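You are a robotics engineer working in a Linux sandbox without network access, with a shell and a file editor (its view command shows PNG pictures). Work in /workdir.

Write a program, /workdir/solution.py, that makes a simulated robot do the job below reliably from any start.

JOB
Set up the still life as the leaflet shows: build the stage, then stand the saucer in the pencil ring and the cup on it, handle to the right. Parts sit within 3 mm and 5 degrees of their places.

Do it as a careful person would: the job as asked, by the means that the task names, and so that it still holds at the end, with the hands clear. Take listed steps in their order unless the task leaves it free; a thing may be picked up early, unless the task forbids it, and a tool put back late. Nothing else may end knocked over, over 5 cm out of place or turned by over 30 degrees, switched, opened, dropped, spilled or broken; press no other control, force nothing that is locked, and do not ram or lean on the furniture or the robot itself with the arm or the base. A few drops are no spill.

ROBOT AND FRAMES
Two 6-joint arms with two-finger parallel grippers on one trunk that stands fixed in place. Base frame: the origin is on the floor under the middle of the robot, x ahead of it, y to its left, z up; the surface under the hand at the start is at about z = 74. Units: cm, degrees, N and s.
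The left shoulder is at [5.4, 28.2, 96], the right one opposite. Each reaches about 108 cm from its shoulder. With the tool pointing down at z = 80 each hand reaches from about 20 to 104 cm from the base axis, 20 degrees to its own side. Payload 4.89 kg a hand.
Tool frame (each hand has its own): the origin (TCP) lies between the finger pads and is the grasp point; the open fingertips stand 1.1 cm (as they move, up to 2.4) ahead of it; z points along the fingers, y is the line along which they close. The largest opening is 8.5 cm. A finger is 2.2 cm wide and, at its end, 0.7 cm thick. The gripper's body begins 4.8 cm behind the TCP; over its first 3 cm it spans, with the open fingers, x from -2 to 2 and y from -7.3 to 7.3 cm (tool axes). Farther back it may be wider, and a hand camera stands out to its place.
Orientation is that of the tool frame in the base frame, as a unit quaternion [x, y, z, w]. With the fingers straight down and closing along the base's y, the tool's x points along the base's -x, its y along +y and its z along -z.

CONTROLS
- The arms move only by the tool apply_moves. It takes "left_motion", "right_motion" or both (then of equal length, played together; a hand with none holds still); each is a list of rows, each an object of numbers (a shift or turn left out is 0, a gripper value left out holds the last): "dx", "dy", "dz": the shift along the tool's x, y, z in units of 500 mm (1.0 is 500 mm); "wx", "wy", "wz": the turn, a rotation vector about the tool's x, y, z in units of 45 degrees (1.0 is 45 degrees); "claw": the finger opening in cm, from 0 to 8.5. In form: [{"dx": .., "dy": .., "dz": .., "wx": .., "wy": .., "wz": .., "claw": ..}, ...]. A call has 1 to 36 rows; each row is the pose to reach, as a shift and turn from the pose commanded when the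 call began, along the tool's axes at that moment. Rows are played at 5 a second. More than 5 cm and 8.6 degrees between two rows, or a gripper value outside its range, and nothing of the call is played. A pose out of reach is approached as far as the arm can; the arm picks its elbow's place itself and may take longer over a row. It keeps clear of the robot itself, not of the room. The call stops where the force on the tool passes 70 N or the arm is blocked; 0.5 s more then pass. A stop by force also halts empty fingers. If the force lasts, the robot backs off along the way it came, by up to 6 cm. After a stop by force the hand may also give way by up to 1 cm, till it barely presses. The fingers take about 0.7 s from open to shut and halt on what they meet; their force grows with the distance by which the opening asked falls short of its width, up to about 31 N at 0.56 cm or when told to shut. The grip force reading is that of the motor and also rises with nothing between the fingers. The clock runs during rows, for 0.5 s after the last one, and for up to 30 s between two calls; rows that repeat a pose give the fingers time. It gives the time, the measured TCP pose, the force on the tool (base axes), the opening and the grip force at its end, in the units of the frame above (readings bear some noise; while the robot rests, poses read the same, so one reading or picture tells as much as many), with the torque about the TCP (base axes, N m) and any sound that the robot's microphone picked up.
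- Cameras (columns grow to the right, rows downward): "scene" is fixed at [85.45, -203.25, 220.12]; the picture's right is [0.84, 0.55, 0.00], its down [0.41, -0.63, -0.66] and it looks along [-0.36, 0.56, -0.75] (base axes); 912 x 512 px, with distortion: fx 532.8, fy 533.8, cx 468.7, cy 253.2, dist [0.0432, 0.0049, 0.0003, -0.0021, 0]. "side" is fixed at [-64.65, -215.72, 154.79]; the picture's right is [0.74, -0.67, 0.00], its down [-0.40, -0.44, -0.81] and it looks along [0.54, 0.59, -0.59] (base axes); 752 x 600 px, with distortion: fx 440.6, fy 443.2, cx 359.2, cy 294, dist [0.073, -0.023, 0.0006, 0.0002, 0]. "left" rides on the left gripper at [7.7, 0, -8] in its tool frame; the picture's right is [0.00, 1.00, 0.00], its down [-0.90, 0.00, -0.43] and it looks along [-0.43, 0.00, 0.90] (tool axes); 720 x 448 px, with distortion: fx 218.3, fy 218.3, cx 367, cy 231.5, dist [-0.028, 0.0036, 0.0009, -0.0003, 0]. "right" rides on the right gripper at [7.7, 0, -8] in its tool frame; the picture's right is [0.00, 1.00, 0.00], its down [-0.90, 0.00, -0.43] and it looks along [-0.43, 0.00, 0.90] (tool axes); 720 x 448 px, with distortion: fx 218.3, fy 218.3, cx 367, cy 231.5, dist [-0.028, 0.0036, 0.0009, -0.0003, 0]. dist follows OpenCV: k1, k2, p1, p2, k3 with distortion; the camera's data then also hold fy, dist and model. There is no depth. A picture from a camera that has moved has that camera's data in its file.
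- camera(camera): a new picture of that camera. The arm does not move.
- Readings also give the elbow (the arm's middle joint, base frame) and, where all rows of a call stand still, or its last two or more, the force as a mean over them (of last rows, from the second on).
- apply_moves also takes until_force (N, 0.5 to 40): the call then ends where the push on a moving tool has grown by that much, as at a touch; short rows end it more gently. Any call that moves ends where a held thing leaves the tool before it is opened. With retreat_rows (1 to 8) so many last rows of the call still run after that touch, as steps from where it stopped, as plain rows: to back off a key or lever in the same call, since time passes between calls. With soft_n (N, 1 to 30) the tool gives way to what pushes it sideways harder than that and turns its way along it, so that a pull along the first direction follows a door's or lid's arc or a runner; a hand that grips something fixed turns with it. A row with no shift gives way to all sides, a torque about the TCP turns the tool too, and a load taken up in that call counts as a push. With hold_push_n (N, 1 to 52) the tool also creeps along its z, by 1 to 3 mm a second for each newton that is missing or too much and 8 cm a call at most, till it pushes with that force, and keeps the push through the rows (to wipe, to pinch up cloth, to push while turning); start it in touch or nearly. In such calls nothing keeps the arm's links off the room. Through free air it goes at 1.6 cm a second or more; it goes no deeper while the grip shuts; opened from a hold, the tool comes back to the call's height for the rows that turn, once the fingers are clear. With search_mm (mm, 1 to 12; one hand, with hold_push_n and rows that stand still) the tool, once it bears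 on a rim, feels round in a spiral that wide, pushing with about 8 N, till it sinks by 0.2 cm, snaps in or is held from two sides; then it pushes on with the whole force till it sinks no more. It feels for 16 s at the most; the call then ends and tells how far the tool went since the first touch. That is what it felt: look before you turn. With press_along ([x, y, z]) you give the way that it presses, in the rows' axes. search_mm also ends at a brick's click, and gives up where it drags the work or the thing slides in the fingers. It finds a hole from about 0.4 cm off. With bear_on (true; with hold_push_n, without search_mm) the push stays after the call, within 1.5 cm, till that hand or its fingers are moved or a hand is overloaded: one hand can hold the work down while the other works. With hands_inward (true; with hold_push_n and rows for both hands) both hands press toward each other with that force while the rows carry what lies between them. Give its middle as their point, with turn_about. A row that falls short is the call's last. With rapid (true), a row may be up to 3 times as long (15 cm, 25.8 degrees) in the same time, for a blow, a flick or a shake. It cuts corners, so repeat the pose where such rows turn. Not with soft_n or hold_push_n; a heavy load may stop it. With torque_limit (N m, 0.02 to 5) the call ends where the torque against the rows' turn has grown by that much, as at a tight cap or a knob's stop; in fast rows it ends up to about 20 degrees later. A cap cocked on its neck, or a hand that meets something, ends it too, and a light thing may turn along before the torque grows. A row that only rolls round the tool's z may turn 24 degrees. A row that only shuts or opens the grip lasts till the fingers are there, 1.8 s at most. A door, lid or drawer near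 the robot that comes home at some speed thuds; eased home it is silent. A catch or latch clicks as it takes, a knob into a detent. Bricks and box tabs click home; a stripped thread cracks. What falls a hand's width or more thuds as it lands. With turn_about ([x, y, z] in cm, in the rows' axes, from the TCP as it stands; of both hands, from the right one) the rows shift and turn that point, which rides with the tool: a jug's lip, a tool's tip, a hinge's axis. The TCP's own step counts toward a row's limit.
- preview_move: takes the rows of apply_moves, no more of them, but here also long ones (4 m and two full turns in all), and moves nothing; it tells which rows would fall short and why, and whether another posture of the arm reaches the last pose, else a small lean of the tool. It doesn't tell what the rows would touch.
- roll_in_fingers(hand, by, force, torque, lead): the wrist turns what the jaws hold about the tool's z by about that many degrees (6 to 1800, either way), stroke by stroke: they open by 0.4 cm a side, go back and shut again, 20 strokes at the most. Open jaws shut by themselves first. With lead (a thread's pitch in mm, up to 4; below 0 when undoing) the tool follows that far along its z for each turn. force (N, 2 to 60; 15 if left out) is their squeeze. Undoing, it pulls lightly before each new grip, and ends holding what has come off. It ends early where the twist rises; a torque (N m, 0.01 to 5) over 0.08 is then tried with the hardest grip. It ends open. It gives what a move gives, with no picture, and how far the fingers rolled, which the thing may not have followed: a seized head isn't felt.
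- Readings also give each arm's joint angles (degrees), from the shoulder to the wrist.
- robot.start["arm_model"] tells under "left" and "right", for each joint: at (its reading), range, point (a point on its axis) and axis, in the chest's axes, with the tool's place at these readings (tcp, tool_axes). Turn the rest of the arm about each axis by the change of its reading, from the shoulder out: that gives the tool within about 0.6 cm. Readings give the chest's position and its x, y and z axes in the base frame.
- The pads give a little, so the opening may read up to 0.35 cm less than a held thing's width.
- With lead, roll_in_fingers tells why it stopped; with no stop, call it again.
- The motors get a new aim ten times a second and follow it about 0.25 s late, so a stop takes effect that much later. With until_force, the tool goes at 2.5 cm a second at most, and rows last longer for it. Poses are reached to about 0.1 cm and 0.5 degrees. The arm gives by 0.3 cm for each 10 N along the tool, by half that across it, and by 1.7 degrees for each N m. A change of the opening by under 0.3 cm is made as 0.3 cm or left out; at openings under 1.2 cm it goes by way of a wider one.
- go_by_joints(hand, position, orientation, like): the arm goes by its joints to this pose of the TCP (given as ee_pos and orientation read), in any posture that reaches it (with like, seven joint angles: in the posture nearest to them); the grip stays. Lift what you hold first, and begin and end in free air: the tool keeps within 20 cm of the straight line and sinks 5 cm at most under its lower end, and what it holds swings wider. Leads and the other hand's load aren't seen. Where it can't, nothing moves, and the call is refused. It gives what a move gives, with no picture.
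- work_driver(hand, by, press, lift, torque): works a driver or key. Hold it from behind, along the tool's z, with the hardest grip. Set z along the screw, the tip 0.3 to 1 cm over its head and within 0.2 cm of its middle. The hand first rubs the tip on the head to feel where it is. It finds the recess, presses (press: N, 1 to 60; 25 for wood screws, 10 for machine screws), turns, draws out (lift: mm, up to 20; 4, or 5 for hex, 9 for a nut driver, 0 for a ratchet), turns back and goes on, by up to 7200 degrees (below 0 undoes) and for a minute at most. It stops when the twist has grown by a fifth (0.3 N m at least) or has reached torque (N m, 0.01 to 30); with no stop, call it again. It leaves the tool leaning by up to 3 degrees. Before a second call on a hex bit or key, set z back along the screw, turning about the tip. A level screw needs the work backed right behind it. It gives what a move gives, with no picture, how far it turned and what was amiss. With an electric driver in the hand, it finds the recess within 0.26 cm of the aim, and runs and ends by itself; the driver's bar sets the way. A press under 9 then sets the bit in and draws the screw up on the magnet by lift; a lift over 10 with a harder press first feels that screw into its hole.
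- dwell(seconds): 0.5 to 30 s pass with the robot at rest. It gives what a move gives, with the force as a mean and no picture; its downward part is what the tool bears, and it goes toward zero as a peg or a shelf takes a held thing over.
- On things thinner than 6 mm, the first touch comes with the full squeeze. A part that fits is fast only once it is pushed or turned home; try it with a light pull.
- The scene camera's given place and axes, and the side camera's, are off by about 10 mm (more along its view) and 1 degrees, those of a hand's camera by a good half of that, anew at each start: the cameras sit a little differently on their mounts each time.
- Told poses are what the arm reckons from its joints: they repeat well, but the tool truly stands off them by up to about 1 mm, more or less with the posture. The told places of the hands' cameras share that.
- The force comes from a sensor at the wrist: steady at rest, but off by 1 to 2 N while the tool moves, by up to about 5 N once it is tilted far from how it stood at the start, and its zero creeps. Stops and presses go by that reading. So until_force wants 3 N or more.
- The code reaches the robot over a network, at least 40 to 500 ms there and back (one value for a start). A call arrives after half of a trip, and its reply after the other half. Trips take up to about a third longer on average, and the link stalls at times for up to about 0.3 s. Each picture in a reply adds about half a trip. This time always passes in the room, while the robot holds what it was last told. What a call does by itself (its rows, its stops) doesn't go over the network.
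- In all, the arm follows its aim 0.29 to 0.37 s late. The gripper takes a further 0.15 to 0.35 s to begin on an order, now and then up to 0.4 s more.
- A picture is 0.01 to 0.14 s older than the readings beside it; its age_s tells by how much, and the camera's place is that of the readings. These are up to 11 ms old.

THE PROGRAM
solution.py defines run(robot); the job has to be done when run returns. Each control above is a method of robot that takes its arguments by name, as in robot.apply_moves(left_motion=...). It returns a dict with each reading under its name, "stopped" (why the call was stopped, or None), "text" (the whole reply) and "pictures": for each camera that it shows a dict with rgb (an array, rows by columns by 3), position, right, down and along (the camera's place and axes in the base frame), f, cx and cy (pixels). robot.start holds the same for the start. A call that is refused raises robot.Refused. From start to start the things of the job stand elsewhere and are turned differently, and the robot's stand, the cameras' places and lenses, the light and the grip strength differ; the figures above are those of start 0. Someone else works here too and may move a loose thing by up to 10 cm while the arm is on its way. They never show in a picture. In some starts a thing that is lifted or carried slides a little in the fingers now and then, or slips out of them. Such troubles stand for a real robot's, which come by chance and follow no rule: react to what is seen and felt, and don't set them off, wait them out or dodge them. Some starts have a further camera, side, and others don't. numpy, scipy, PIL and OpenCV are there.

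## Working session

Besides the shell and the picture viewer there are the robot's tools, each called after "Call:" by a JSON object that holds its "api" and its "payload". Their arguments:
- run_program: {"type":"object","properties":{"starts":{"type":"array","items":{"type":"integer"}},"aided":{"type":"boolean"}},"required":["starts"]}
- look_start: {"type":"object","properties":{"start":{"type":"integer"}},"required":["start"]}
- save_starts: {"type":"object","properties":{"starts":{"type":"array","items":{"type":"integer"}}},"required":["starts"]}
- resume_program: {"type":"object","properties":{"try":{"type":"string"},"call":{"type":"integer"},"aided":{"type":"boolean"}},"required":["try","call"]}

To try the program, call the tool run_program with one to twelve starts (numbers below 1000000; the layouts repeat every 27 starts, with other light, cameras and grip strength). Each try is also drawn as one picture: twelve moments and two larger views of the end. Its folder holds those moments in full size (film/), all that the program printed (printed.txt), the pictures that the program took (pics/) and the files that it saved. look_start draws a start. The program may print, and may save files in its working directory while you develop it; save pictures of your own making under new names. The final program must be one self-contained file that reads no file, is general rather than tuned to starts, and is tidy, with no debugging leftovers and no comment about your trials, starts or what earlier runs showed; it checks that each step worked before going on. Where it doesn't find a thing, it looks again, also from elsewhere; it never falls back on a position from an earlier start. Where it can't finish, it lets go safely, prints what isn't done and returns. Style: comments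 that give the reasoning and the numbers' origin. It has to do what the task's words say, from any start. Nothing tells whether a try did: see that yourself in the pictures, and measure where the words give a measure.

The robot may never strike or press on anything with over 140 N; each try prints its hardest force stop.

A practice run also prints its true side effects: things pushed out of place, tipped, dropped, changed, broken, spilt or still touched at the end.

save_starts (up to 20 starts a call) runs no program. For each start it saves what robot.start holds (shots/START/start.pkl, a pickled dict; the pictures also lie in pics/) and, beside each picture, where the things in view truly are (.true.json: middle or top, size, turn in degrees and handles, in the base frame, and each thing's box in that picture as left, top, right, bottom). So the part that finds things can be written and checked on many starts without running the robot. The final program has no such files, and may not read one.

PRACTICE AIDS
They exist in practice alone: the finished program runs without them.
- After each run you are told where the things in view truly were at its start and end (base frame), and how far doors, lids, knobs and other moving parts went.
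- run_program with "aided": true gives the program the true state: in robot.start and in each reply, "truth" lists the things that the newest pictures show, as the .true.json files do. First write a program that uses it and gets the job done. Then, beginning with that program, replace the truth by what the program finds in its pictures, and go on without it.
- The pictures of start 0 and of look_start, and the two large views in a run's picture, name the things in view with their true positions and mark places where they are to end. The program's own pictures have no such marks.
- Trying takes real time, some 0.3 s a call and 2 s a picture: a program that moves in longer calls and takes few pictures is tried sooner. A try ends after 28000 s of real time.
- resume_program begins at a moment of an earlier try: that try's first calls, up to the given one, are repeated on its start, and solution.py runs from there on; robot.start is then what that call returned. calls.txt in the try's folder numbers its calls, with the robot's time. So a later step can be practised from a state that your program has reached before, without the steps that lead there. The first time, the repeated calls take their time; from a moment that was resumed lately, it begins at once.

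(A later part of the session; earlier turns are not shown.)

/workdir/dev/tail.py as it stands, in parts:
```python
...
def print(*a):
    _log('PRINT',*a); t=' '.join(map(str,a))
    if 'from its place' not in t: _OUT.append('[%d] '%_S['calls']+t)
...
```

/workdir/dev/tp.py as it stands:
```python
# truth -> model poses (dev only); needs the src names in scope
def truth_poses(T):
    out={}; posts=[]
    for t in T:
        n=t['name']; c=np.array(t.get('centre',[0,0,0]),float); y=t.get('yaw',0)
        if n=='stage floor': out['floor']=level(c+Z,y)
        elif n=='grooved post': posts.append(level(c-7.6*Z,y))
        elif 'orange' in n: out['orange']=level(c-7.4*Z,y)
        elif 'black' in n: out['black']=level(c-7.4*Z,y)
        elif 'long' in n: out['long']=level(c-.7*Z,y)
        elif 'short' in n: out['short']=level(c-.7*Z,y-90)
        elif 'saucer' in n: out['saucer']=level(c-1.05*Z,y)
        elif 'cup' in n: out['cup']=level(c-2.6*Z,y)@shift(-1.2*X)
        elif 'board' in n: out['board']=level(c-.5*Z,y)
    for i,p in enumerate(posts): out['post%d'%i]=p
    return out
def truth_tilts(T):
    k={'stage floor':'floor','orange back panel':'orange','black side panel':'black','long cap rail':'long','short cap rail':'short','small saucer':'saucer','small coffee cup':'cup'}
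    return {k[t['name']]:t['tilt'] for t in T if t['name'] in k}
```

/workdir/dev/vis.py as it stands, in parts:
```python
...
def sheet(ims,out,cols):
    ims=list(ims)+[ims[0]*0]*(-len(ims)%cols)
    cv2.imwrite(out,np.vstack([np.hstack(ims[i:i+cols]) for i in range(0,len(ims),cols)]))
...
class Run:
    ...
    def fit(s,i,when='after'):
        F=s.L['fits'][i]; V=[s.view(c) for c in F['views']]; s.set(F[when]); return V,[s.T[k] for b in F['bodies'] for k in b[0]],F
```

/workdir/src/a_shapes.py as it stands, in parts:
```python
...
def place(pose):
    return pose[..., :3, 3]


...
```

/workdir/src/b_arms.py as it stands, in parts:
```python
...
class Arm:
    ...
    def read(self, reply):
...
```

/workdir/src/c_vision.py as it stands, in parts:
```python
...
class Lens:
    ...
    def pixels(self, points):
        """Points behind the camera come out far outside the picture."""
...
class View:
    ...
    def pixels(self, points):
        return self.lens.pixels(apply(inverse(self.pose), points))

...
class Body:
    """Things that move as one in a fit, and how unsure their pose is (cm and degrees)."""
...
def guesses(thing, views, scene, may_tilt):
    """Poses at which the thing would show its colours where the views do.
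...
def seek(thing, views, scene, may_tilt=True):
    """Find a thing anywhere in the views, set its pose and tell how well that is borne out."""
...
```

Call:
{"api": "run_program", "payload": {"starts": [11,101,102,103,104,105,106,107,108,109,110,111], "aided": true}}

```text
start 11: the program ran to its end; ended at 966 s after 385 calls; force stops 0; side effects: none; picture: runs/030_start11/film.png
truly, at the start (base frame, cm): stage floor middle [73.9, -4.1, 76.2], turned 31.0 degrees; grooved post middle [92.0, 35.0, 84.9], turned -90.0 degrees; grooved post middle [92.0, 28.0, 84.9], turned -90.0 degrees; grooved post middle [92.0, 21.0, 84.9], turned -90.0 degrees; orange back panel middle [94.7, -35.0, 82.6], turned -90.0 degrees; black side panel middle [77.0, 15.7, 82.6], turned 0.0 degrees; long cap rail middle [82.4, -31.4, 75.9], turned 89.0 degrees; short cap rail middle [83.8, 32.4, 75.9], turned -19.0 degrees; small saucer middle [71.4, -26.9, 76.2], turned 11.0 degrees; small coffee cup middle [78.2, -53.3, 76.1], turned -172.0 degrees; still life work board middle [82.0, -4.0, 75.7], turned -90.0 degrees
truly, at the end (base frame, cm): stage floor middle [76.3, -3.6, 76.2], turned -90.0 degrees; grooved post middle [68.4, 6.1, 84.9], turned -89.0 degrees; grooved post middle [84.0, 6.2, 84.9], turned -90.0 degrees; grooved post middle [84.1, -13.4, 84.9], turned -180.0 degrees; orange back panel middle [84.0, -3.6, 84.6], turned -90.0 degrees; black side panel middle [76.3, 6.2, 84.6], turned 0.0 degrees; long cap rail middle [84.1, -3.6, 92.9], turned -90.0 degrees; short cap rail middle [76.3, 6.2, 92.9], turned -90.0 degrees; small saucer middle [75.0, -4.1, 78.2], turned 10.0 degrees; small coffee cup middle [74.9, -5.4,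 80.2], turned -90.0 degrees
[338] restage cup
[385] the still life is set up
calls 385 pics 97 cpu 63

start 101: the program ran to its end; ended at 830 s after 357 calls; force stops 0; side effects: none; picture: runs/030_start101/film.png
truly, at the start (base frame, cm): stage floor middle [84.5, -0.5, 76.2], turned 179.0 degrees; grooved post middle [89.4, 35.5, 84.9], turned -89.0 degrees; grooved post middle [89.5, 28.5, 84.9], turned -89.0 degrees; grooved post middle [89.6, 21.5, 84.9], turned -89.0 degrees; orange back panel middle [93.2, -34.5, 82.6], turned -89.0 degrees; black side panel middle [74.7, 16.0, 82.6], turned 1.0 degrees; long cap rail middle [85.9, -33.6, 75.9], turned -89.0 degrees; short cap rail middle [78.9, 34.3, 75.9], turned 21.0 degrees; small saucer middle [73.3, -26.3, 76.2], turned -89.0 degrees; small coffee cup middle [74.5, -42.2, 77.8], turned 118.0 degrees
truly, at the end (base frame, cm): stage floor middle [77.2, -3.6, 76.2], turned -90.0 degrees; grooved post middle [85.0, 6.2, 84.9], turned -90.0 degrees; grooved post middle [69.4, 6.2, 84.9], turned -90.0 degrees; grooved post middle [85.0, -13.4, 84.9], turned 0.0 degrees; orange back panel middle [85.1, -3.6, 84.6], turned -90.0 degrees; black side panel middle [77.3, 6.2, 84.6], turned 0.0 degrees; long cap rail middle [85.0, -3.6, 92.9], turned -90.0 degrees; short cap rail middle [77.2, 6.3, 92.9], turned -90.0 degrees; small saucer middle [76.0, -4.1, 78.2], turned -88.0 degrees; small coffee cup middle [75.9, -5.2, 80.2], turned -89.0 degrees
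[357] the still life is set up
calls 357 pics 93 cpu 54

start 102: the program ran to its end; ended at 907 s after 374 calls; force stops 0; side effects: none; picture: runs/030_start102/film.png
truly, at the start (base frame, cm): stage floor middle [78.8, 6.3, 76.2], turned 168.0 degrees; grooved post middle [92.4, 45.3, 84.9], turned -92.0 degrees; grooved post middle [92.2, 38.3, 84.9], turned -92.0 degrees; grooved post middle [92.0, 31.3, 84.9], turned -92.0 degrees; orange back panel middle [93.1, -24.8, 82.6], turned -92.0 degrees; black side panel middle [76.8, 26.5, 82.6], turned -2.0 degrees; long cap rail middle [100.1, -31.7, 74.7], turned 102.0 degrees; short cap rail middle [73.3, 43.3, 75.9], turned -122.0 degrees; small saucer middle [75.5, -14.0, 76.2], turned 75.0 degrees; small coffee cup middle [76.6, -42.1, 77.6], turned 11.0 degrees
truly, at the end (base frame, cm): stage floor middle [74.7, 7.0, 76.2], turned -89.0 degrees; grooved post middle [82.7, -2.7, 84.9], turned -89.0 degrees; grooved post middle [82.4, 16.9, 84.9], turned -89.0 degrees; grooved post middle [66.8, 16.7, 84.9], turned 0.0 degrees; orange back panel middle [82.5, 7.1, 84.6], turned -89.0 degrees; black side panel middle [74.6, 16.8, 84.6], turned 1.0 degrees; long cap rail middle [82.5, 7.1, 92.9], turned -89.0 degrees; short cap rail middle [74.6, 16.9, 92.9], turned -89.0 degrees; small saucer middle [73.5, 6.4, 78.2], turned 68.0 degrees; small coffee cup middle [73.6, 5.2, 80.2], turned -88.0 degrees
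[323] restage cup
[374] the still life is set up
calls 374 pics 95 cpu 61

start 103: the program ran to its end; ended at 1020 s after 396 calls; force stops 0; side effects: none; picture: runs/030_start103/film.png
truly, at the start (base frame, cm): stage floor middle [83.6, 4.8, 76.2], turned -126.0 degrees; grooved post middle [93.8, 39.6, 84.9], turned -93.0 degrees; grooved post middle [93.5, 32.6, 84.9], turned -93.0 degrees; grooved post middle [93.1, 25.6, 84.9], turned -93.0 degrees; orange back panel middle [93.1, -30.5, 82.6], turned -93.0 degrees; black side panel middle [77.9, 21.1, 82.6], turned -3.0 degrees; long cap rail middle [87.7, -34.9, 75.9], turned -85.0 degrees; short cap rail middle [79.4, 38.3, 75.9], turned -101.0 degrees; small saucer middle [77.3, -19.4, 76.2], turned -98.0 degrees; small coffee cup middle [72.1, -37.6, 77.8], turned -128.0 degrees
truly, at the end (base frame, cm): stage floor middle [76.7, 3.3, 76.2], turned -92.0 degrees; grooved post middle [84.1, -6.8, 84.9], turned -92.0 degrees; grooved post middle [69.2, 13.3, 84.9], turned -92.0 degrees; grooved post middle [84.8, 12.8, 84.9], turned -92.0 degrees; orange back panel middle [84.5, 3.1, 84.6], turned -92.0 degrees; black side panel middle [77.0, 13.0, 84.6], turned -2.0 degrees; long cap rail middle [84.5, 3.0, 92.9], turned -92.0 degrees; short cap rail middle [76.9, 13.1, 92.9], turned -92.0 degrees; small saucer middle [75.5, 2.9, 78.2], turned -102.0 degrees; small coffee cup middle [75.4, 1.7, 80.2], turned -92.0 degrees
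[228] trouble: the long cap rail has slipped out of the fingers
[282] trouble: the short cap rail has been moved
[396] the still life is set up
calls 396 pics 110 cpu 68

start 104: the program ran to its end; ended at 849 s after 364 calls; force stops 0; side effects: none; picture: runs/030_start104/film.png
truly, at the start (base frame, cm): stage floor middle [73.0, 3.6, 76.2], turned -85.0 degrees; grooved post middle [91.7, 39.6, 84.9], turned -92.0 degrees; grooved post middle [91.5, 32.6, 84.9], turned -92.0 degrees; grooved post middle [91.4, 25.6, 84.9], turned -92.0 degrees; orange back panel middle [92.6, -30.5, 82.6], turned -92.0 degrees; black side panel middle [76.2, 20.7, 82.6], turned -2.0 degrees; long cap rail middle [85.4, -29.3, 75.9], turned -92.0 degrees; short cap rail middle [82.1, 34.1, 75.9], turned -179.0 degrees; small saucer middle [72.7, -18.4, 76.2], turned 1.0 degrees; small coffee cup middle [72.4, -39.8, 77.8], turned -39.0 degrees; still life work board middle [80.7, 0.9, 75.7], turned -92.0 degrees
truly, at the end (base frame, cm): stage floor middle [75.1, 3.6, 76.2], turned -92.0 degrees; grooved post middle [82.5, -6.5, 84.9], turned -92.0 degrees; grooved post middle [67.7, 13.7, 84.9], turned -92.0 degrees; grooved post middle [83.2, 13.1, 84.9], turned -93.0 degrees; orange back panel middle [82.8, 3.2, 84.6], turned -92.0 degrees; black side panel middle [75.5, 13.4, 84.6], turned -2.0 degrees; long cap rail middle [82.9, 3.3, 92.9], turned -92.0 degrees; short cap rail middle [75.4, 13.5, 92.9], turned -92.0 degrees; small saucer middle [73.9, 3.1, 78.2], turned 4.0 degrees; small coffee cup middle [73.8, 1.9, 80.2], turned -92.0 degrees
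[364] the still life is set up
calls 364 pics 93 cpu 55

start 105: the program ran to its end; ended at 1023 s after 432 calls; force stops 0; side effects: none; picture: runs/030_start105/film.png
truly, at the start (base frame, cm): stage floor middle [73.1, 5.0, 76.2], turned 71.0 degrees; grooved post middle [92.0, 40.0, 84.9], turned -90.0 degrees; grooved post middle [92.0, 33.0, 84.9], turned -90.0 degrees; grooved post middle [92.0, 26.0, 84.9], turned -90.0 degrees; orange back panel middle [94.7, -30.0, 82.6], turned -90.0 degrees; black side panel middle [77.0, 20.7, 82.6], turned 0.0 degrees; long cap rail middle [86.1, -30.5, 75.9], turned 87.0 degrees; short cap rail middle [97.4, 29.6, 75.9], turned -12.0 degrees; small saucer middle [75.0, -21.5, 76.2], turned -90.0 degrees; small coffee cup middle [71.1, -42.2, 77.8], turned -124.0 degrees; still life work board middle [82.0, 1.0, 75.7], turned -90.0 degrees
truly, at the end (base frame, cm): stage floor middle [75.7, 3.2, 76.2], turned -90.0 degrees; grooved post middle [68.0, 13.1, 84.9], turned -90.0 degrees; grooved post middle [83.5, 13.0, 84.9], turned -91.0 degrees; grooved post middle [83.4, -6.7, 84.9], turned 89.0 degrees; orange back panel middle [83.5, 3.1, 84.6], turned -90.0 degrees; black side panel middle [75.8, 13.0, 84.6], turned 0.0 degrees; long cap rail middle [83.5, 3.1, 92.9], turned -90.0 degrees; short cap rail middle [75.7, 13.1, 92.9], turned -90.0 degrees; small saucer middle [74.5, 2.7, 78.2], turned -89.0 degrees; small coffee cup middle [74.4, 1.5, 80.2], turned -90.0 degrees
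[227] trouble: the long cap rail has slipped out of the fingers
[252] trouble: the long cap rail has slipped out of the fingers
[272] trouble: the long cap rail has been moved
[296] pass on from right
[432] the still life is set up
calls 432 pics 118 cpu 74

start 106: the program ran to its end; ended at 1141 s after 413 calls; force stops 0; side effects: none; picture: runs/030_start106/film.png
truly, at the start (base frame, cm): stage floor middle [77.4, 0.9, 76.2], turned 171.0 degrees; grooved post middle [89.4, 38.9, 84.9], turned -89.0 degrees; grooved post middle [89.6, 31.9, 84.9], turned -89.0 degrees; grooved post middle [89.8, 24.9, 84.9], turned -89.0 degrees; orange back panel middle [93.9, -31.0, 82.6], turned -89.0 degrees; black side panel middle [74.9, 19.3, 82.6], turned 1.0 degrees; long cap rail middle [85.6, -27.2, 75.9], turned 75.0 degrees; short cap rail middle [76.9, 40.9, 75.9], turned -45.0 degrees; small saucer middle [68.0, -23.0, 76.2], turned -14.0 degrees; small coffee cup middle [73.2, -42.7, 77.8], turned -19.0 degrees
truly, at the end (base frame, cm): stage floor middle [74.6, 1.3, 76.2], turned -88.0 degrees; grooved post middle [82.8, -8.2, 84.9], turned -88.0 degrees; grooved post middle [82.1, 11.4, 84.9], turned -88.0 degrees; grooved post middle [66.5, 10.8, 84.9], turned 1.0 degrees; orange back panel middle [82.5, 1.7, 84.6], turned -88.0 degrees; black side panel middle [74.3, 11.1, 84.6], turned 2.0 degrees; long cap rail middle [82.4, 1.6, 92.9], turned -88.0 degrees; short cap rail middle [74.2, 11.1, 92.9], turned -88.0 degrees; small saucer middle [73.4, 0.8, 78.2], turned -11.0 degrees; small coffee cup middle [73.5, -0.4, 80.2], turned -87.0 degrees
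[368] trouble: the cup is not in its place
[413] the still life is set up
calls 413 pics 112 cpu 68

start 107: the program ran to its end; ended at 982 s after 385 calls; force stops 0; side effects: none; picture: runs/030_start107/film.png
truly, at the start (base frame, cm): stage floor middle [77.9, 1.4, 76.2], turned 122.0 degrees; grooved post middle [89.6, 39.2, 84.9], turned -87.0 degrees; grooved post middle [89.9, 32.2, 84.9], turned -87.0 degrees; grooved post middle [90.3, 25.2, 84.9], turned -87.0 degrees; orange back panel middle [95.8, -30.5, 82.6], turned -87.0 degrees; black side panel middle [75.6, 19.2, 82.6], turned 3.0 degrees; long cap rail middle [88.5, -29.9, 75.9], turned -87.0 degrees; short cap rail middle [71.5, 31.5, 75.9], turned 37.0 degrees; small saucer middle [75.7, -23.0, 76.2], turned -87.0 degrees; small coffee cup middle [78.3, -35.3, 77.8], turned -143.0 degrees; still life work board middle [81.6, -0.2, 75.7], turned -87.0 degrees
truly, at the end (base frame, cm): stage floor middle [74.4, 0.7, 76.2], turned -88.0 degrees; grooved post middle [66.2, 10.2, 84.9], turned -88.0 degrees; grooved post middle [81.8, 10.8, 84.9], turned -87.0 degrees; grooved post middle [82.6, -8.8, 84.9], turned 92.0 degrees; orange back panel middle [82.2, 1.0, 84.6], turned -88.0 degrees; black side panel middle [73.9, 10.5, 84.6], turned 2.0 degrees; long cap rail middle [82.2, 1.0, 92.9], turned -88.0 degrees; short cap rail middle [73.9, 10.6, 92.9], turned -88.0 degrees; small saucer middle [73.2, 0.1, 78.2], turned -85.0 degrees; small coffee cup middle [73.3, -0.9, 80.2], turned -87.0 degrees
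[335] trouble: the cup has slipped out of the fingers
[385] the still life is set up
calls 385 pics 102 cpu 64

start 108: the program ran to its end; ended at 1201 s after 445 calls; force stops 0; side effects: none; picture: runs/030_start108/film.png
truly, at the start (base frame, cm): stage floor middle [85.9, 4.2, 76.2], turned 100.0 degrees; grooved post middle [87.1, 43.8, 84.9], turned -86.0 degrees; grooved post middle [87.5, 36.8, 84.9], turned -86.0 degrees; grooved post middle [88.0, 29.8, 84.9], turned -86.0 degrees; orange back panel middle [94.4, -25.9, 82.6], turned -86.0 degrees; black side panel middle [73.4, 23.5, 82.6], turned 4.0 degrees; long cap rail middle [101.1, -30.1, 75.2], turned 80.0 degrees; short cap rail middle [71.2, 33.9, 75.9], turned -52.0 degrees; small saucer middle [66.8, -18.3, 76.2], turned -82.0 degrees; small coffee cup middle [84.9, -36.4, 77.8], turned -67.0 degrees
truly, at the end (base frame, cm): stage floor middle [73.6, 3.5, 76.2], turned -86.0 degrees; grooved post middle [65.1, 12.7, 84.9], turned -85.0 degrees; grooved post middle [80.6, 13.9, 84.9], turned -85.0 degrees; grooved post middle [82.1, -5.7, 84.9], turned 94.0 degrees; orange back panel middle [81.4, 4.0, 84.6], turned -86.0 degrees; black side panel middle [72.9, 13.3, 84.6], turned 4.0 degrees; long cap rail middle [81.4, 4.1, 92.9], turned -86.0 degrees; short cap rail middle [72.8, 13.3, 92.9], turned -86.0 degrees; small saucer middle [72.5, 2.9, 78.2], turned -72.0 degrees; small coffee cup middle [72.5, 1.7, 80.2], turned -86.0 degrees
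[230] trouble: the black side panel has slipped out of the fingers
[280] restage long cap rail
[280] restage long cap rail
[280] nudge long cap rail
[311] once more: the long cap rail touches something too early
[311] pass on from right
[445] the still life is set up
calls 445 pics 114 cpu 75

start 109: the program ran to its end; ended at 896 s after 381 calls; force stops 0; side effects: none; picture: runs/030_start109/film.png
truly, at the start (base frame, cm): stage floor middle [71.9, 9.4, 76.2], turned 15.0 degrees; grooved post middle [89.5, 43.4, 84.9], turned -87.0 degrees; grooved post middle [89.9, 36.4, 84.9], turned -87.0 degrees; grooved post middle [90.3, 29.4, 84.9], turned -87.0 degrees; orange back panel middle [96.4, -26.3, 82.6], turned -87.0 degrees; black side panel middle [75.7, 23.3, 82.6], turned 3.0 degrees; long cap rail middle [88.2, -28.5, 75.9], turned -104.0 degrees; short cap rail middle [75.2, 35.6, 75.9], turned 49.0 degrees; small saucer middle [66.2, -18.5, 76.0], turned 44.0 degrees; small coffee cup middle [76.8, -39.5, 77.8], turned -10.0 degrees; still life work board middle [81.8, 3.9, 75.7], turned -87.0 degrees
truly, at the end (base frame, cm): stage floor middle [73.3, 5.3, 76.2], turned -86.0 degrees; grooved post middle [64.8, 14.5, 84.9], turned -85.0 degrees; grooved post middle [80.4, 15.6, 84.9], turned -85.0 degrees; grooved post middle [81.8, -4.0, 84.9], turned -176.0 degrees; orange back panel middle [81.1, 5.8, 84.6], turned -86.0 degrees; black side panel middle [72.6, 15.1, 84.6], turned 4.0 degrees; long cap rail middle [81.1, 5.8, 92.9], turned -86.0 degrees; short cap rail middle [72.5, 15.1, 92.9], turned -86.0 degrees; small saucer middle [72.1, 4.7, 78.2], turned -87.0 degrees; small coffee cup middle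 [72.1, 3.5, 80.2], turned -86.0 degrees
[155] trouble: the fingers missed the orange back panel
[381] the still life is set up
calls 381 pics 101 cpu 57

start 110: the program ran to its end; ended at 981 s after 380 calls; force stops 0; side effects: none; picture: runs/030_start110/film.png
truly, at the start (base frame, cm): stage floor middle [84.8, 10.2, 76.2], turned 95.0 degrees; grooved post middle [86.1, 51.5, 84.9], turned -86.0 degrees; grooved post middle [86.6, 44.5, 84.9], turned -86.0 degrees; grooved post middle [87.2, 37.5, 84.9], turned -86.0 degrees; orange back panel middle [94.1, -18.1, 82.6], turned -86.0 degrees; black side panel middle [72.6, 31.2, 82.6], turned 4.0 degrees; long cap rail middle [86.8, -23.2, 75.9], turned -106.0 degrees; short cap rail middle [65.9, 44.5, 75.9], turned -11.0 degrees; small saucer middle [67.3, -12.0, 76.2], turned -153.0 degrees; small coffee cup middle [70.7, -29.8, 77.8], turned -65.0 degrees
truly, at the end (base frame, cm): stage floor middle [71.7, 10.2, 76.2], turned -86.0 degrees; grooved post middle [63.2, 19.5, 84.9], turned -86.0 degrees; grooved post middle [78.8, 20.6, 84.9], turned -86.0 degrees; grooved post middle [80.2, 1.0, 84.9], turned 94.0 degrees; orange back panel middle [79.5, 10.8, 84.6], turned -86.0 degrees; black side panel middle [71.0, 20.1, 84.6], turned 4.0 degrees; long cap rail middle [79.5, 10.7, 92.9], turned -86.0 degrees; short cap rail middle [71.0, 20.0, 92.9], turned -86.0 degrees; small saucer middle [70.5, 9.6, 78.2], turned -152.0 degrees; small coffee cup middle [70.6, 8.5, 80.2], turned -86.0 degrees
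[307] trouble: the saucer has been moved
[380] the still life is set up
calls 380 pics 103 cpu 62

start 111: the program ran to its end; ended at 1171 s after 440 calls; force stops 0; side effects: none; picture: runs/030_start111/film.png
truly, at the start (base frame, cm): stage floor middle [71.6, -1.5, 76.2], turned -177.0 degrees; grooved post middle [91.6, 39.6, 84.9], turned -91.0 degrees; grooved post middle [91.5, 32.6, 84.9], turned -91.0 degrees; grooved post middle [91.4, 25.6, 84.9], turned -91.0 degrees; orange back panel middle [93.3, -30.4, 82.6], turned -91.0 degrees; black side panel middle [76.3, 20.6, 82.6], turned -1.0 degrees; long cap rail middle [69.9, -33.4, 75.9], turned -5.0 degrees; short cap rail middle [76.1, 33.1, 75.9], turned -27.0 degrees; small saucer middle [72.0, -20.2, 76.2], turned -100.0 degrees; small coffee cup middle [70.3, -48.5, 76.1], turned -33.0 degrees
truly, at the end (base frame, cm): stage floor middle [74.5, 3.5, 76.2], turned -91.0 degrees; grooved post middle [82.2, -6.4, 84.9], turned -92.0 degrees; grooved post middle [82.5, 13.1, 84.9], turned -91.0 degrees; grooved post middle [66.9, 13.4, 84.9], turned -1.0 degrees; orange back panel middle [82.4, 3.3, 84.6], turned -91.0 degrees; black side panel middle [74.8, 13.2, 84.6], turned -1.0 degrees; long cap rail middle [76.3, 13.3, 94.8], turned -180.0 degrees; short cap rail middle [82.3, 5.4, 92.8], turned 179.0 degrees; small saucer middle [72.0, -20.2, 76.2], turned -100.0 degrees; small coffee cup middle [70.3, -48.5, 76.1], turned -33.0 degrees
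[217] restage long cap rail
[217] restage long cap rail
[217] nudge long cap rail
[217] trouble: the long cap rail lies where the fingers cannot take it
[240] pass on from left
[350] trouble: the short cap rail is not in its place
[366] trouble: the short cap rail is not where it was
[439] trouble: the short cap rail is not where it was
[440] not in place: short cap rail, saucer, cup
calls 440 pics 136 cpu 79
```

```bash
cd /workdir; cat dev/lg.sh; grep -E "seek#.*rail|PRINT|=== mount|load#" runs/030_start111/dev.txt | cut -c1-170 | sed -n '1,200p' | grep -E "rail|long|short" | head -50
```

```text
#!/bin/sh
# lg.sh run from to
awk -v a=$2 -v b=$3 '{n=substr($1,2)+0; if(n>=a&&n<=b) print}' /workdir/runs/$1*/dev.txt | sed "s/{'until_force': \([0-9.]*\)}/uf\1/; s/^\[\([0-9]*\) [0-9]*\]/\1/" | tr -s ' ' | cut -c1-${4:-150}
[40 92] seek#25 long cap rail [35, 36, 39, 40] 0.39 long err [ 6.8  68.27 -0.54] [  -8.3   11.3 -111.8]
[40 92] seek#26 short cap rail [35, 36, 39, 40] 0.57 short err [ -4.15 -66.61   0.31] [  0.6  -2.4 111.9]
[210 546] === mount long cap rail
[217 565] seek#55 long cap rail [213, 215, 217] 0.45 long err [41.2  27.76  9.55] [-72.  -70.  -78.4]
[217 565] PRINT restage long cap rail
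[217 565] PRINT restage long cap rail
[217 565] PRINT nudge long cap rail
[217 565] PRINT trouble: the long cap rail lies where the fingers cannot take it
[226 600] seek#58 long cap rail [221, 222, 225, 226] 0.46 long err [ 5.07 64.78 -0.72] [16.6  3.5 67.5]
[226 600] === mount long cap rail
[233 618] seek#60 long cap rail [229, 231, 233] 0.44 long err [-2.35 19.26 10.18] [ 42.4 174.4  -0.2]
[236 628] seek#62 long cap rail [236] 0.61 long err [-2.44 19.28 10.07] [ -1.9  -0.5 152.8]
[247 656] load#63 [244, 246, 247] 0.5 long err [-0.69 12.97 31.09] [-61.6 139.7 -55.4]
[261 696] load#65 [258, 260, 261] 0.46 long err [ 4.96 -8.62 31.64] [ 1.1  1.1 -0.8]
[273 721] PRINT the long cap rail is 1.1 mm aside, -1.3 mm up and 1.0 degrees from its place
[273 721] === mount short cap rail
[280 740] seek#68 short cap rail [276, 278, 280] 0.53 short err [-10.42 -38.83 -16.8 ] [  0.2  -0.1 -94.5]
[283 748] seek#70 short cap rail [283] 0.54 short err [-10.47 -38.87 -16.98] [-1.8 -2.  85.6]
[295 778] load#72 [292, 294, 295] 0.55 short err [-7.62  7.88  4.58] [ 0.1 -1.1 90. ]
[302 792] load#74 [301, 302] 0.46 short err [-7.65  7.9   1.36] [-2.2 -4.1 90.2]
[308 800] load#76 [307, 308] 0.47 short err [-7.85  7.85  1.38] [-3.2 -3.  90.3]
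[314 810] load#78 [313, 314] 0.49 short err [-7.57  7.71  1.46] [  3.6  -2.5 -89.6]
[319 818] load#80 [318, 319] 0.45 short err [-8.07  7.9   1.47] [  3.9  -4.  -90. ]
[324 826] load#82 [323, 324] 0.42 short err [-9.71  7.95  1.25] [-3.7 -5.5 90.5]
[329 835] load#84 [328, 329] 0.48 short err [-7.6   7.99  1.79] [-122.8  126.    -4.7]
[339 856] PRINT the short cap rail is 4.1 mm aside, -2.8 mm up and 0.8 degrees from its place
[346 882] PRINT the short cap rail is 3.5 mm aside, -0.4 mm up and 4.9 degrees from its place
[350 890] PRINT the short cap rail is 8.6 mm aside, 0.0 mm up and 3.1 degrees from its place
[350 890] PRINT trouble: the short cap rail is not in its place
[359 920] === mount short cap rail
[366 935] seek#94 short cap rail [362, 364, 366] 0.24 short err [-7.94  9.66  0.34] [-6.4  6.6 90.6]
[366 935] PRINT trouble: the short cap rail is not where it was
[375 966] seek#97 short cap rail [370, 371, 374, 375] 0.27 short err [-8.12  7.05  0.19] [-2.5  2.8 90.8]
[375 966] === mount short cap rail
[383 990] seek#99 short cap rail [378, 380, 383] 0.25 short err [-8.37  7.38  0.56] [-10.6 -10.4 -88.4]
[383 990] PRINT trouble: the short cap rail is not where it was
[392 1020] seek#102 short cap rail [387, 388, 391, 392] 0.36 short err [ 39.24  50.66 -15.96] [  2.6  46.8 -40.6]
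[392 1020] === mount short cap rail
[393 1026] seek#104 short cap rail [] 0.0 short err [-7.66  7.87  0.22] [-0.  -0.  90.3]
[393 1026] PRINT trouble: the short cap rail is not where it was
[402 1052] seek#107 short cap rail [397, 398, 401, 402] 0.29 short err [ 41.24  54.07 -17.7 ] [ 49.3  -4.7 131.8]
[402 1052] === mount short cap rail
[403 1058] seek#109 short cap rail [] 0.0 short err [-7.68  7.86  0.22] [-0.  -0.  90.2]
[403 1058] PRINT trouble: the short cap rail is not where it was
[412 1085] seek#112 short cap rail [407, 408, 411, 412] 0.35 short err [ 41.12  53.39 -17.18] [ -48.2 -122.4   -2.9]
[412 1085] === mount short cap rail
[413 1090] seek#114 short cap rail [] 0.0 short err [-7.68  7.85  0.22] [-0.  -0.  90.3]
[413 1090] PRINT trouble: the short cap rail is not where it was
[422 1117] seek#117 short cap rail [417, 418, 421, 422] 0.27 short err [-8.1   7.04  0.19] [-2.7  3.2 90.8]
[422 1117] === mount short cap rail
```

```bash
cd /workdir; dev/lg.sh 030_start106 340 413 170 | grep -vE "aligned" | tail -42
```

```text
348 r 8 uf5 [73.42 0.76 85.71] F [ 0. 0.4 -0.8] T [-0.06 0. 0.01] gap 6.0 
354 fit#86 [350, 353, 354] [0.69] floor err [0.08 0.13 0.04] [0. 0. 0.2]
354 load#87 [350, 353, 354] 0.47 cup err [-0.12 0.06 -0.11] [-0.1 1.6 0.6]
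354 hold change [-0.01 0.01 0.16] [-1. 1. -2.]
354 fit#88 [350, 353, 354] [0.49 0.77 0.69 0.15 0.61] cup err [-0.1 0.07 -0.1 ] [0.1 1.5 0.7] floor err [0.09 0.12 0.04] [0. 0. 0.2]
355 r 8 uf12 [73.42 0.85 82.95] F [-0.3 0.1 -0.9] T [-0.01 -0.05 0. ] gap 6.0 
356 r 13 uf3 [73.43 0.84 82.17] F [-0.1 0.2 0.3] T [ 0. -0.02 0. ] gap 6.0 stopped in row 12 (right hand): the force on the tool change
357 r 4 7.8 [73.43 0.84 82.17] F [-0.2 -0.1 0.1] T [ 0.01 -0.04 0.01] gap 7.8 
363 fit#89 [361, 363] [0.59] floor err [0.05 0.09 0.04] [0. 0. 0.1]
363 fit#90 [361, 363] [0.41 0.41 0.69] saucer err [-0.04 0.06 -0.07] [-0.2 -0.2 -1.6] cup err [-0.04 0.02 -0.3 ] [-0.3 -0.3 1.1]
363 PRINT the saucer is 0.5 mm aside, -1.8 mm up and 0.3 degrees from its place
363 PRINT the cup is 1.3 mm aside, -3.7 mm up and 0.4 degrees from its place
368 fit#91 [361, 363, 365, 368] [0.59] floor err [0.03 0.08 0.04] [0. 0. 0.1]
368 fit#92 [361, 363, 365, 368] [0.43 0.63] cup err [-0.02 0.04 -0.28] [ 0.3 -0.8 0.2] floor err [0.03 0.08 0.04] [0. 0. 0.1]
368 PRINT the cup is 1.6 mm aside, -3.4 mm up and 1.2 degrees from its place
368 PRINT trouble: the cup is not in its place
377 fit#93 [372, 373, 376, 377] [0.49] board err [0.03 0.19 0.04] [ 0. -0. 0.4]
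377 fit#94 [372, 373, 376, 377] [0.49] board err [0.03 0.19 0.04] [0. 0. 0.4]
377 fit#95 [372, 373, 376, 377] [0.6] floor err [0.11 0.12 0.04] [0. 0. 0.1]
377 === mount cup
385 seek#96 cup [380, 382, 385] 0.55 cup err [-0.07 0.1 0.08] [0.4 0.3 0.1]
385 grasp left [73.44 0.79 82.12] z [ 0.16 0.21 -0.97] x [-0.61 -0.75 -0.26] skew 0
387 l 4 7.8 [ 62.01 38.02 111.98] F [-0.6 1.5 -0.2] T [-0.17 -0.07 -0.01] gap 7.88 
389 fit#97 [389] [0.43] cup err [0.07 0.04 0.09] [0.4 0.4 0.1]
389 seek#98 cup [389] 0.44 cup err [ 0.06 -0.02 0.17] [-0. 0.7 -0.2]
391 l 12 uf8 [73.54 0.75 82.13] F [ 0.4 1.6 -0.8] T [-0.16 0.04 0. ] gap 7.88 
392 l 4 0 [73.54 0.74 82.16] F [ 0.4 1.6 -0.7] T [-0.16 0.03 -0.01] gap 6.12 
393 l 10 uf30 [73.58 0.75 85.71] F [ 0.7 1.6 -1.8] T [-0.14 0.09 -0.03] gap 6.12 
394 l 5 uf12 [73.56 0.76 86.79] F [ 0.5 1.7 -1.9] T [-0.18 0.04 -0.02] gap 6.12 
396 l 8 uf5 [73.38 0.8 85.72] F [ 0.1 1.7 -1.5] T [-0.17 0.01 -0.01] gap 6.12 
401 fit#99 [398, 400, 401] [0.65] floor err [0.1 0.1 0.04] [0. 0. 0.2]
401 load#100 [398, 400, 401] 0.5 cup err [0.02 0.09 0.11] [-0. -0.8 -0.5]
401 hold change [-0.01 -0.01 -0.02] [ 1. -1. -0.]
401 fit#101 [398, 400, 401] [0.5 0.68 0.59 0.2 0.64] cup err [0.04 0.11 0.07] [ 0. -0.9 -0.5] floor err [0.1 0.08 0.04] [0. 0. 0.3]
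402 l 8 uf12 [73.33 0.75 82.86] F [ 0.5 1.7 -1.5] T [-0.17 0.08 0. ] gap 6.12 
403 l 13 uf3 [73.37 0.74 82.18] F [0.8 1.4 0. ] T [-0.11 0.09 0. ] gap 6.12 stopped in row 10 (left hand): the force on the tool changed
404 l 4 7.8 [73.37 0.74 82.18] F [ 0.7 1.3 -0.6] T [-0.12 0.08 0. ] gap 7.8 
411 fit#102 [408, 411] [0.6] floor err [0.16 0.11 0.04] [0. 0. 0.4]
411 fit#103 [408, 411] [0.44 0.39 0.69] saucer err [ 0.09 0.04 -0.03] [ 0.1 -0.3 -1.5] cup err [ 0.14 0.14 -0.02] [-0.4 -0.1 -0.4]
411 PRINT the saucer is 0.4 mm aside, -1.4 mm up and 0.3 degrees from its place
411 PRINT the cup is 1.2 mm aside, -0.8 mm up and 0.5 degrees from its place
413 PRINT the still life is set up
```

```bash
cd /workdir; cat dev/show.py; cat dev/pseek.py; cat dev/vis.py; python3 dev/show.py 030_start111 400 full 25
```

```text
# show.py run size full|crop fit...
exec(open('/workdir/dev/vis.py').read())
R=Run(sys.argv[1]); size=int(sys.argv[2]); crop=sys.argv[3]=='crop'; ims=[]
for i in sys.argv[4:]:
    if i[0]=='v': V=[R.view(int(i[1:]))]; th=[]
    else: V,th,F=R.fit(int(i))
    for v in V:
        im=overlay(v,th,R.sc,3,crop,size if crop else None)
        if not crop or im.shape[:2]!=(size,size): im=cv2.resize(im,(size,size if crop else size*448//720),interpolation=cv2.INTER_AREA)
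        cv2.putText(im,f'{i}:{v.call}',(3,14),0,.5,(255,255,0)); ims.append(im)
sheet(ims,'/tmp/v/a.png',min(len(ims),1440//size))
# re-run every panel seek of some runs; report success against the true middle
exec(open('/workdir/dev/vis.py').read())
import multiprocessing as mp
def job(a):
    global RANDOM
    r,i=a; R=Run(r); V,(t,),F=R.fit(i,'before'); n=F['bodies'][0][0][0]
    c=[t_['centre'] for k in F['views'] for t_ in R.V[k]['truth'] if n in t_['name']]
    if not c: return r,i,n,F['views'],None,[]
    out=[]; p=t.pose
    for rep in range(3):
        RANDOM=np.random.default_rng(rep); t.pose=None; q=seek(t,V,R.sc); out.append((round(q,2),round(float(length(t.middle-c[0])),1) if t.pose is not None else 99))
    return r,i,n,F['views'],c[0],out
jobs=[]
for d in sorted(glob.glob('/workdir/runs/'+sys.argv[1]+'*')):
    r=os.path.basename(d); R=Run(r); cnt={}
    for i,F in enumerate(R.L['fits']):
        b=F['bodies'][0]
        if b[1] is None and b[0][0] in sys.argv[2:]:
            cnt[b[0][0]]=cnt.get(b[0][0],0)+1
            if cnt[b[0][0]]<=6: jobs.append((r,i))
cv2.setNumThreads(1)
with mp.Pool(int(os.environ.get('J',4))) as P: res=P.map(job,jobs,1)
ok=tot=0
for r,i,n,vs,c,out in res:
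    g=sum(e<.6 and q>.35 for q,e in out); ok+=g; tot+=len(out)
    if g<len(out): print(r,i,n,vs,c,[(float(q),e) for q,e in out])
print(ok,tot)
import pickle,time,sys,glob
for f in sorted(glob.glob('/workdir/src/[abcd]_*.py')): exec(compile(open(f).read(),f,'exec'))
exec(open('/workdir/dev/tp.py').read())
np.set_printoptions(precision=2,suppress=True,linewidth=170)
def mkthings():
    c=Scene()
    return c,dict(board=c.board,floor=c.floor,post0=c.posts[0],post1=c.posts[1],post2=c.posts[2],orange=c.back_panel,black=c.side_panel,long=c.long_rail,short=c.short_rail,saucer=c.saucer,cup=c.cup)
def load(s):
    d=pickle.load(open(f'/workdir/runs/009_start{s}/log.pkl','rb'))
    for p in d['start']['pictures'].values(): p['rgb']=np.zeros((448,720,3))
    P={};tl={}
    for T in [d['start']['truth']]+[e['truth'] for e in d['log']]:
        q=truth_poses(T); tl.update(truth_tilts(T))
        if 'post2' not in q: q={k:v for k,v in q.items() if not k.startswith('post')}
        P.update(q)
    arms={n:Arm(n,d['start']) for n in('left','right')}; V=[]
    for e in d['log']:
        for n in arms: arms[n].pose,arms[n].gap=e['arms'][n]
        p=e['pic']; p['rgb']=cv2.imdecode(p['png'],1)
        v=View(arms[e['hand']],arms['left' if e['hand']=='right' else 'right'],p); v.tag=e['tag']; V.append(v)
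    return arms,V,P,tl
def overlay(view,things,scene,scale=2,crop=True,size=None):
    im=cv2.resize(view.rgb[:,:,::-1].astype(np.uint8),None,fx=scale,fy=scale,interpolation=cv2.INTER_CUBIC); allp=[]
    for e in edges_of([t for t in things if t.pose is not None],[view],scene,2):
        off,m=e.nearest(1.); px=(view.pixels(e.point)+.5)*scale-.5; allp.append(px)
        for p,o,mm,k in zip(px,off,m,e.kind):
            g=mm*np.exp(-.5*o*o)/(.4 if k==CREASE else 1)
            cv2.circle(im,(int(p[0]*16),int(p[1]*16)),18,(0,255,0) if g>.5 else (0,255,255) if g>.2 else (255,0,255),-1,cv2.LINE_AA,4)
    if crop and allp:
        p=np.vstack(allp); c=(p.min(0)+p.max(0))/2; h=np.ptp(p,axis=0).max()/2+10*scale
        im=cv2.getRectSubPix(im,(int(2*h),int(2*h)),(float(int(c[0]))+(.5 if int(2*h)%2==0 else 0),float(int(c[1]))+(.5 if int(2*h)%2==0 else 0)))
    if size: im=cv2.resize(im,(size,size),interpolation=cv2.INTER_AREA)
    return im
def sheet(ims,out,cols):
    ims=list(ims)+[ims[0]*0]*(-len(ims)%cols)
    cv2.imwrite(out,np.vstack([np.hstack(ims[i:i+cols]) for i in range(0,len(ims),cols)]))
def err(t,P):
    if t.pose is None: return None
    g=pose_error(t.pose,P,t.shape)[1]
    return np.r_[t.middle-apply(g,t.shape.middle),turn_between(g,t.pose)]
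import json,os
class Run:
    def __init__(s,name):
        s.dir=glob.glob(f'/workdir/runs/{name}')[0] if glob.glob(f'/workdir/runs/{name}') else glob.glob(f'/workdir/runs/{name}*')[0]; s.L=pickle.load(open(s.dir+'/log.pkl','rb'))
        for p in s.L['start']['pictures'].values(): p['rgb']=np.zeros((448,720,3))
        s.arms={n:Arm(n,s.L['start']) for n in('left','right')}; s.sc,s.T=mkthings(); s.T['bench']=s.sc.bench
        s.V={v['call']:v for v in s.L['views']}
        fs=sorted((f[:-4] for f in glob.glob(s.dir+'/pics/*.png') if not os.path.basename(f).startswith('000')),key=lambda f:int(os.path.basename(f).split('_')[0])); s.files={v['call']:f for v,f in zip(s.L['views'],fs[-len(s.L['views']):])}
    def set(s,st):
        for k,p in st['poses'].items(): s.T[k].pose=p
        s.sc.backdrop.pose=s.sc.board.pose; s.sc.mounted=[s.T[k] for k in st['mounted']]
        if st['bench']:
            h=st['bench'][0][1]; s.sc.bench.shape=Shape('bench'); s.sc.bench.shape.block([-h[0],-h[1],-4],[h[0],h[1],0],edges=False)
        for n,a in st['arms'].items():
            A=s.arms[n]; A.pose,A.gap,A.mount,A.grey,A.hold=a['pose'],a['gap'],a['mount'],a['grey'],a['hold']; A.load=s.T[a['load'][0]] if a['load'] else None
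    def view(s,c):
        st=s.V[c]; s.set(st); h=st['hand']; f=s.files[c]; assert f.endswith(h)
        p=json.load(open(f+'.json')); p['rgb']=cv2.imread(f+'.png')[:,:,::-1]
        v=View(s.arms[h],s.arms['left' if h=='right' else 'right'],p); v.call=c; return v
    def fit(s,i,when='after'):
        F=s.L['fits'][i]; V=[s.view(c) for c in F['views']]; s.set(F[when]); return V,[s.T[k] for b in F['bodies'] for k in b[0]],F
```

View /tmp/v/a.png

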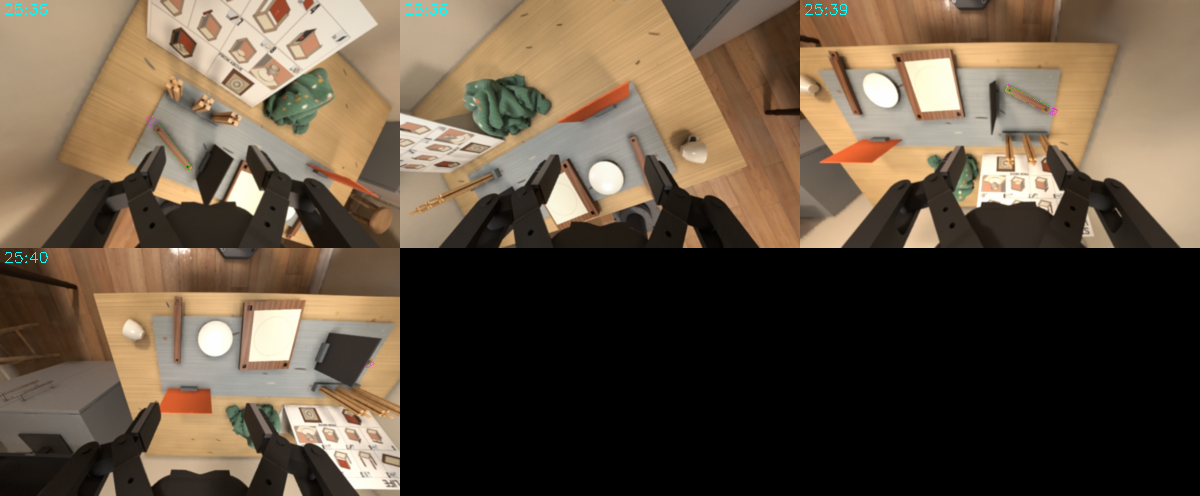

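```bash
cd /workdir; cat > /tmp/t.py <<'EOF'
exec(open('/workdir/dev/vis.py').read())
R=Run('030_start111'); V,(t,),F=R.fit(25,'before')
P=truth_poses(R.V[40]['truth'])
for rep in range(4):
    RANDOM=np.random.default_rng(rep); t.pose=None
    print([place(g).round(1) for g in guesses(t,V,R.sc,True)])
    RANDOM=np.random.default_rng(rep); t.pose=None; q=seek(t,V,R.sc); print(q,t.middle)
t.pose=P['long']; print(fit([Body([t],.3,.3,3,3)],V,R.sc))
ims=[]
for v in V[2:]:
    px=v.pixels(t.middle); 
    for im in (v.rgb[:,:,::-1].astype(np.uint8), np.dstack([v.masks['brown']*255]*3).astype(np.uint8)):
        ims.append(cv2.resize(cv2.getRectSubPix(im,(150,150),tuple(map(float,px))),(300,300)))
sheet(ims,'/tmp/v/a.png',4)
EOF
python3 /tmp/t.py; python3 dev/show.py 030_start111 240 crop 55 60 68; cp /tmp/v/a.png /tmp/v/b.png; python3 /tmp/t.py >/dev/null
```

```text
[array([ 70.2, -33.4,  75.2]), array([76.6, 33.3, 74.7]), array([76.7, 33.3, 75.4]), array([76.7, 33.3, 75.3])]
0.6907954431689991 [ 69.98 -33.32  76.05]
[array([76.8, 34.1, 74.2]), array([76.6, 33.5, 74.9]), array([76.7, 33.3, 75.2]), array([76.7, 33.3, 75.2])]
0.3919873529958864 [76.69 34.88 75.37]
[array([76.8, 34.2, 74.2]), array([76.6, 33.5, 74.7]), array([76.8, 33.3, 75.3]), array([76.8, 33.3, 75.3])]
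0.3936799921880259 [76.7  34.88 75.36]
[array([75.6, 32. , 75.2]), array([76.6, 33.4, 74.8]), array([76.7, 33.3, 75.2]), array([76.7, 33.3, 75.2])]
0.43762149601297684 [74.95 31.34 75.77]
[np.float64(0.6871923931152353)]
```

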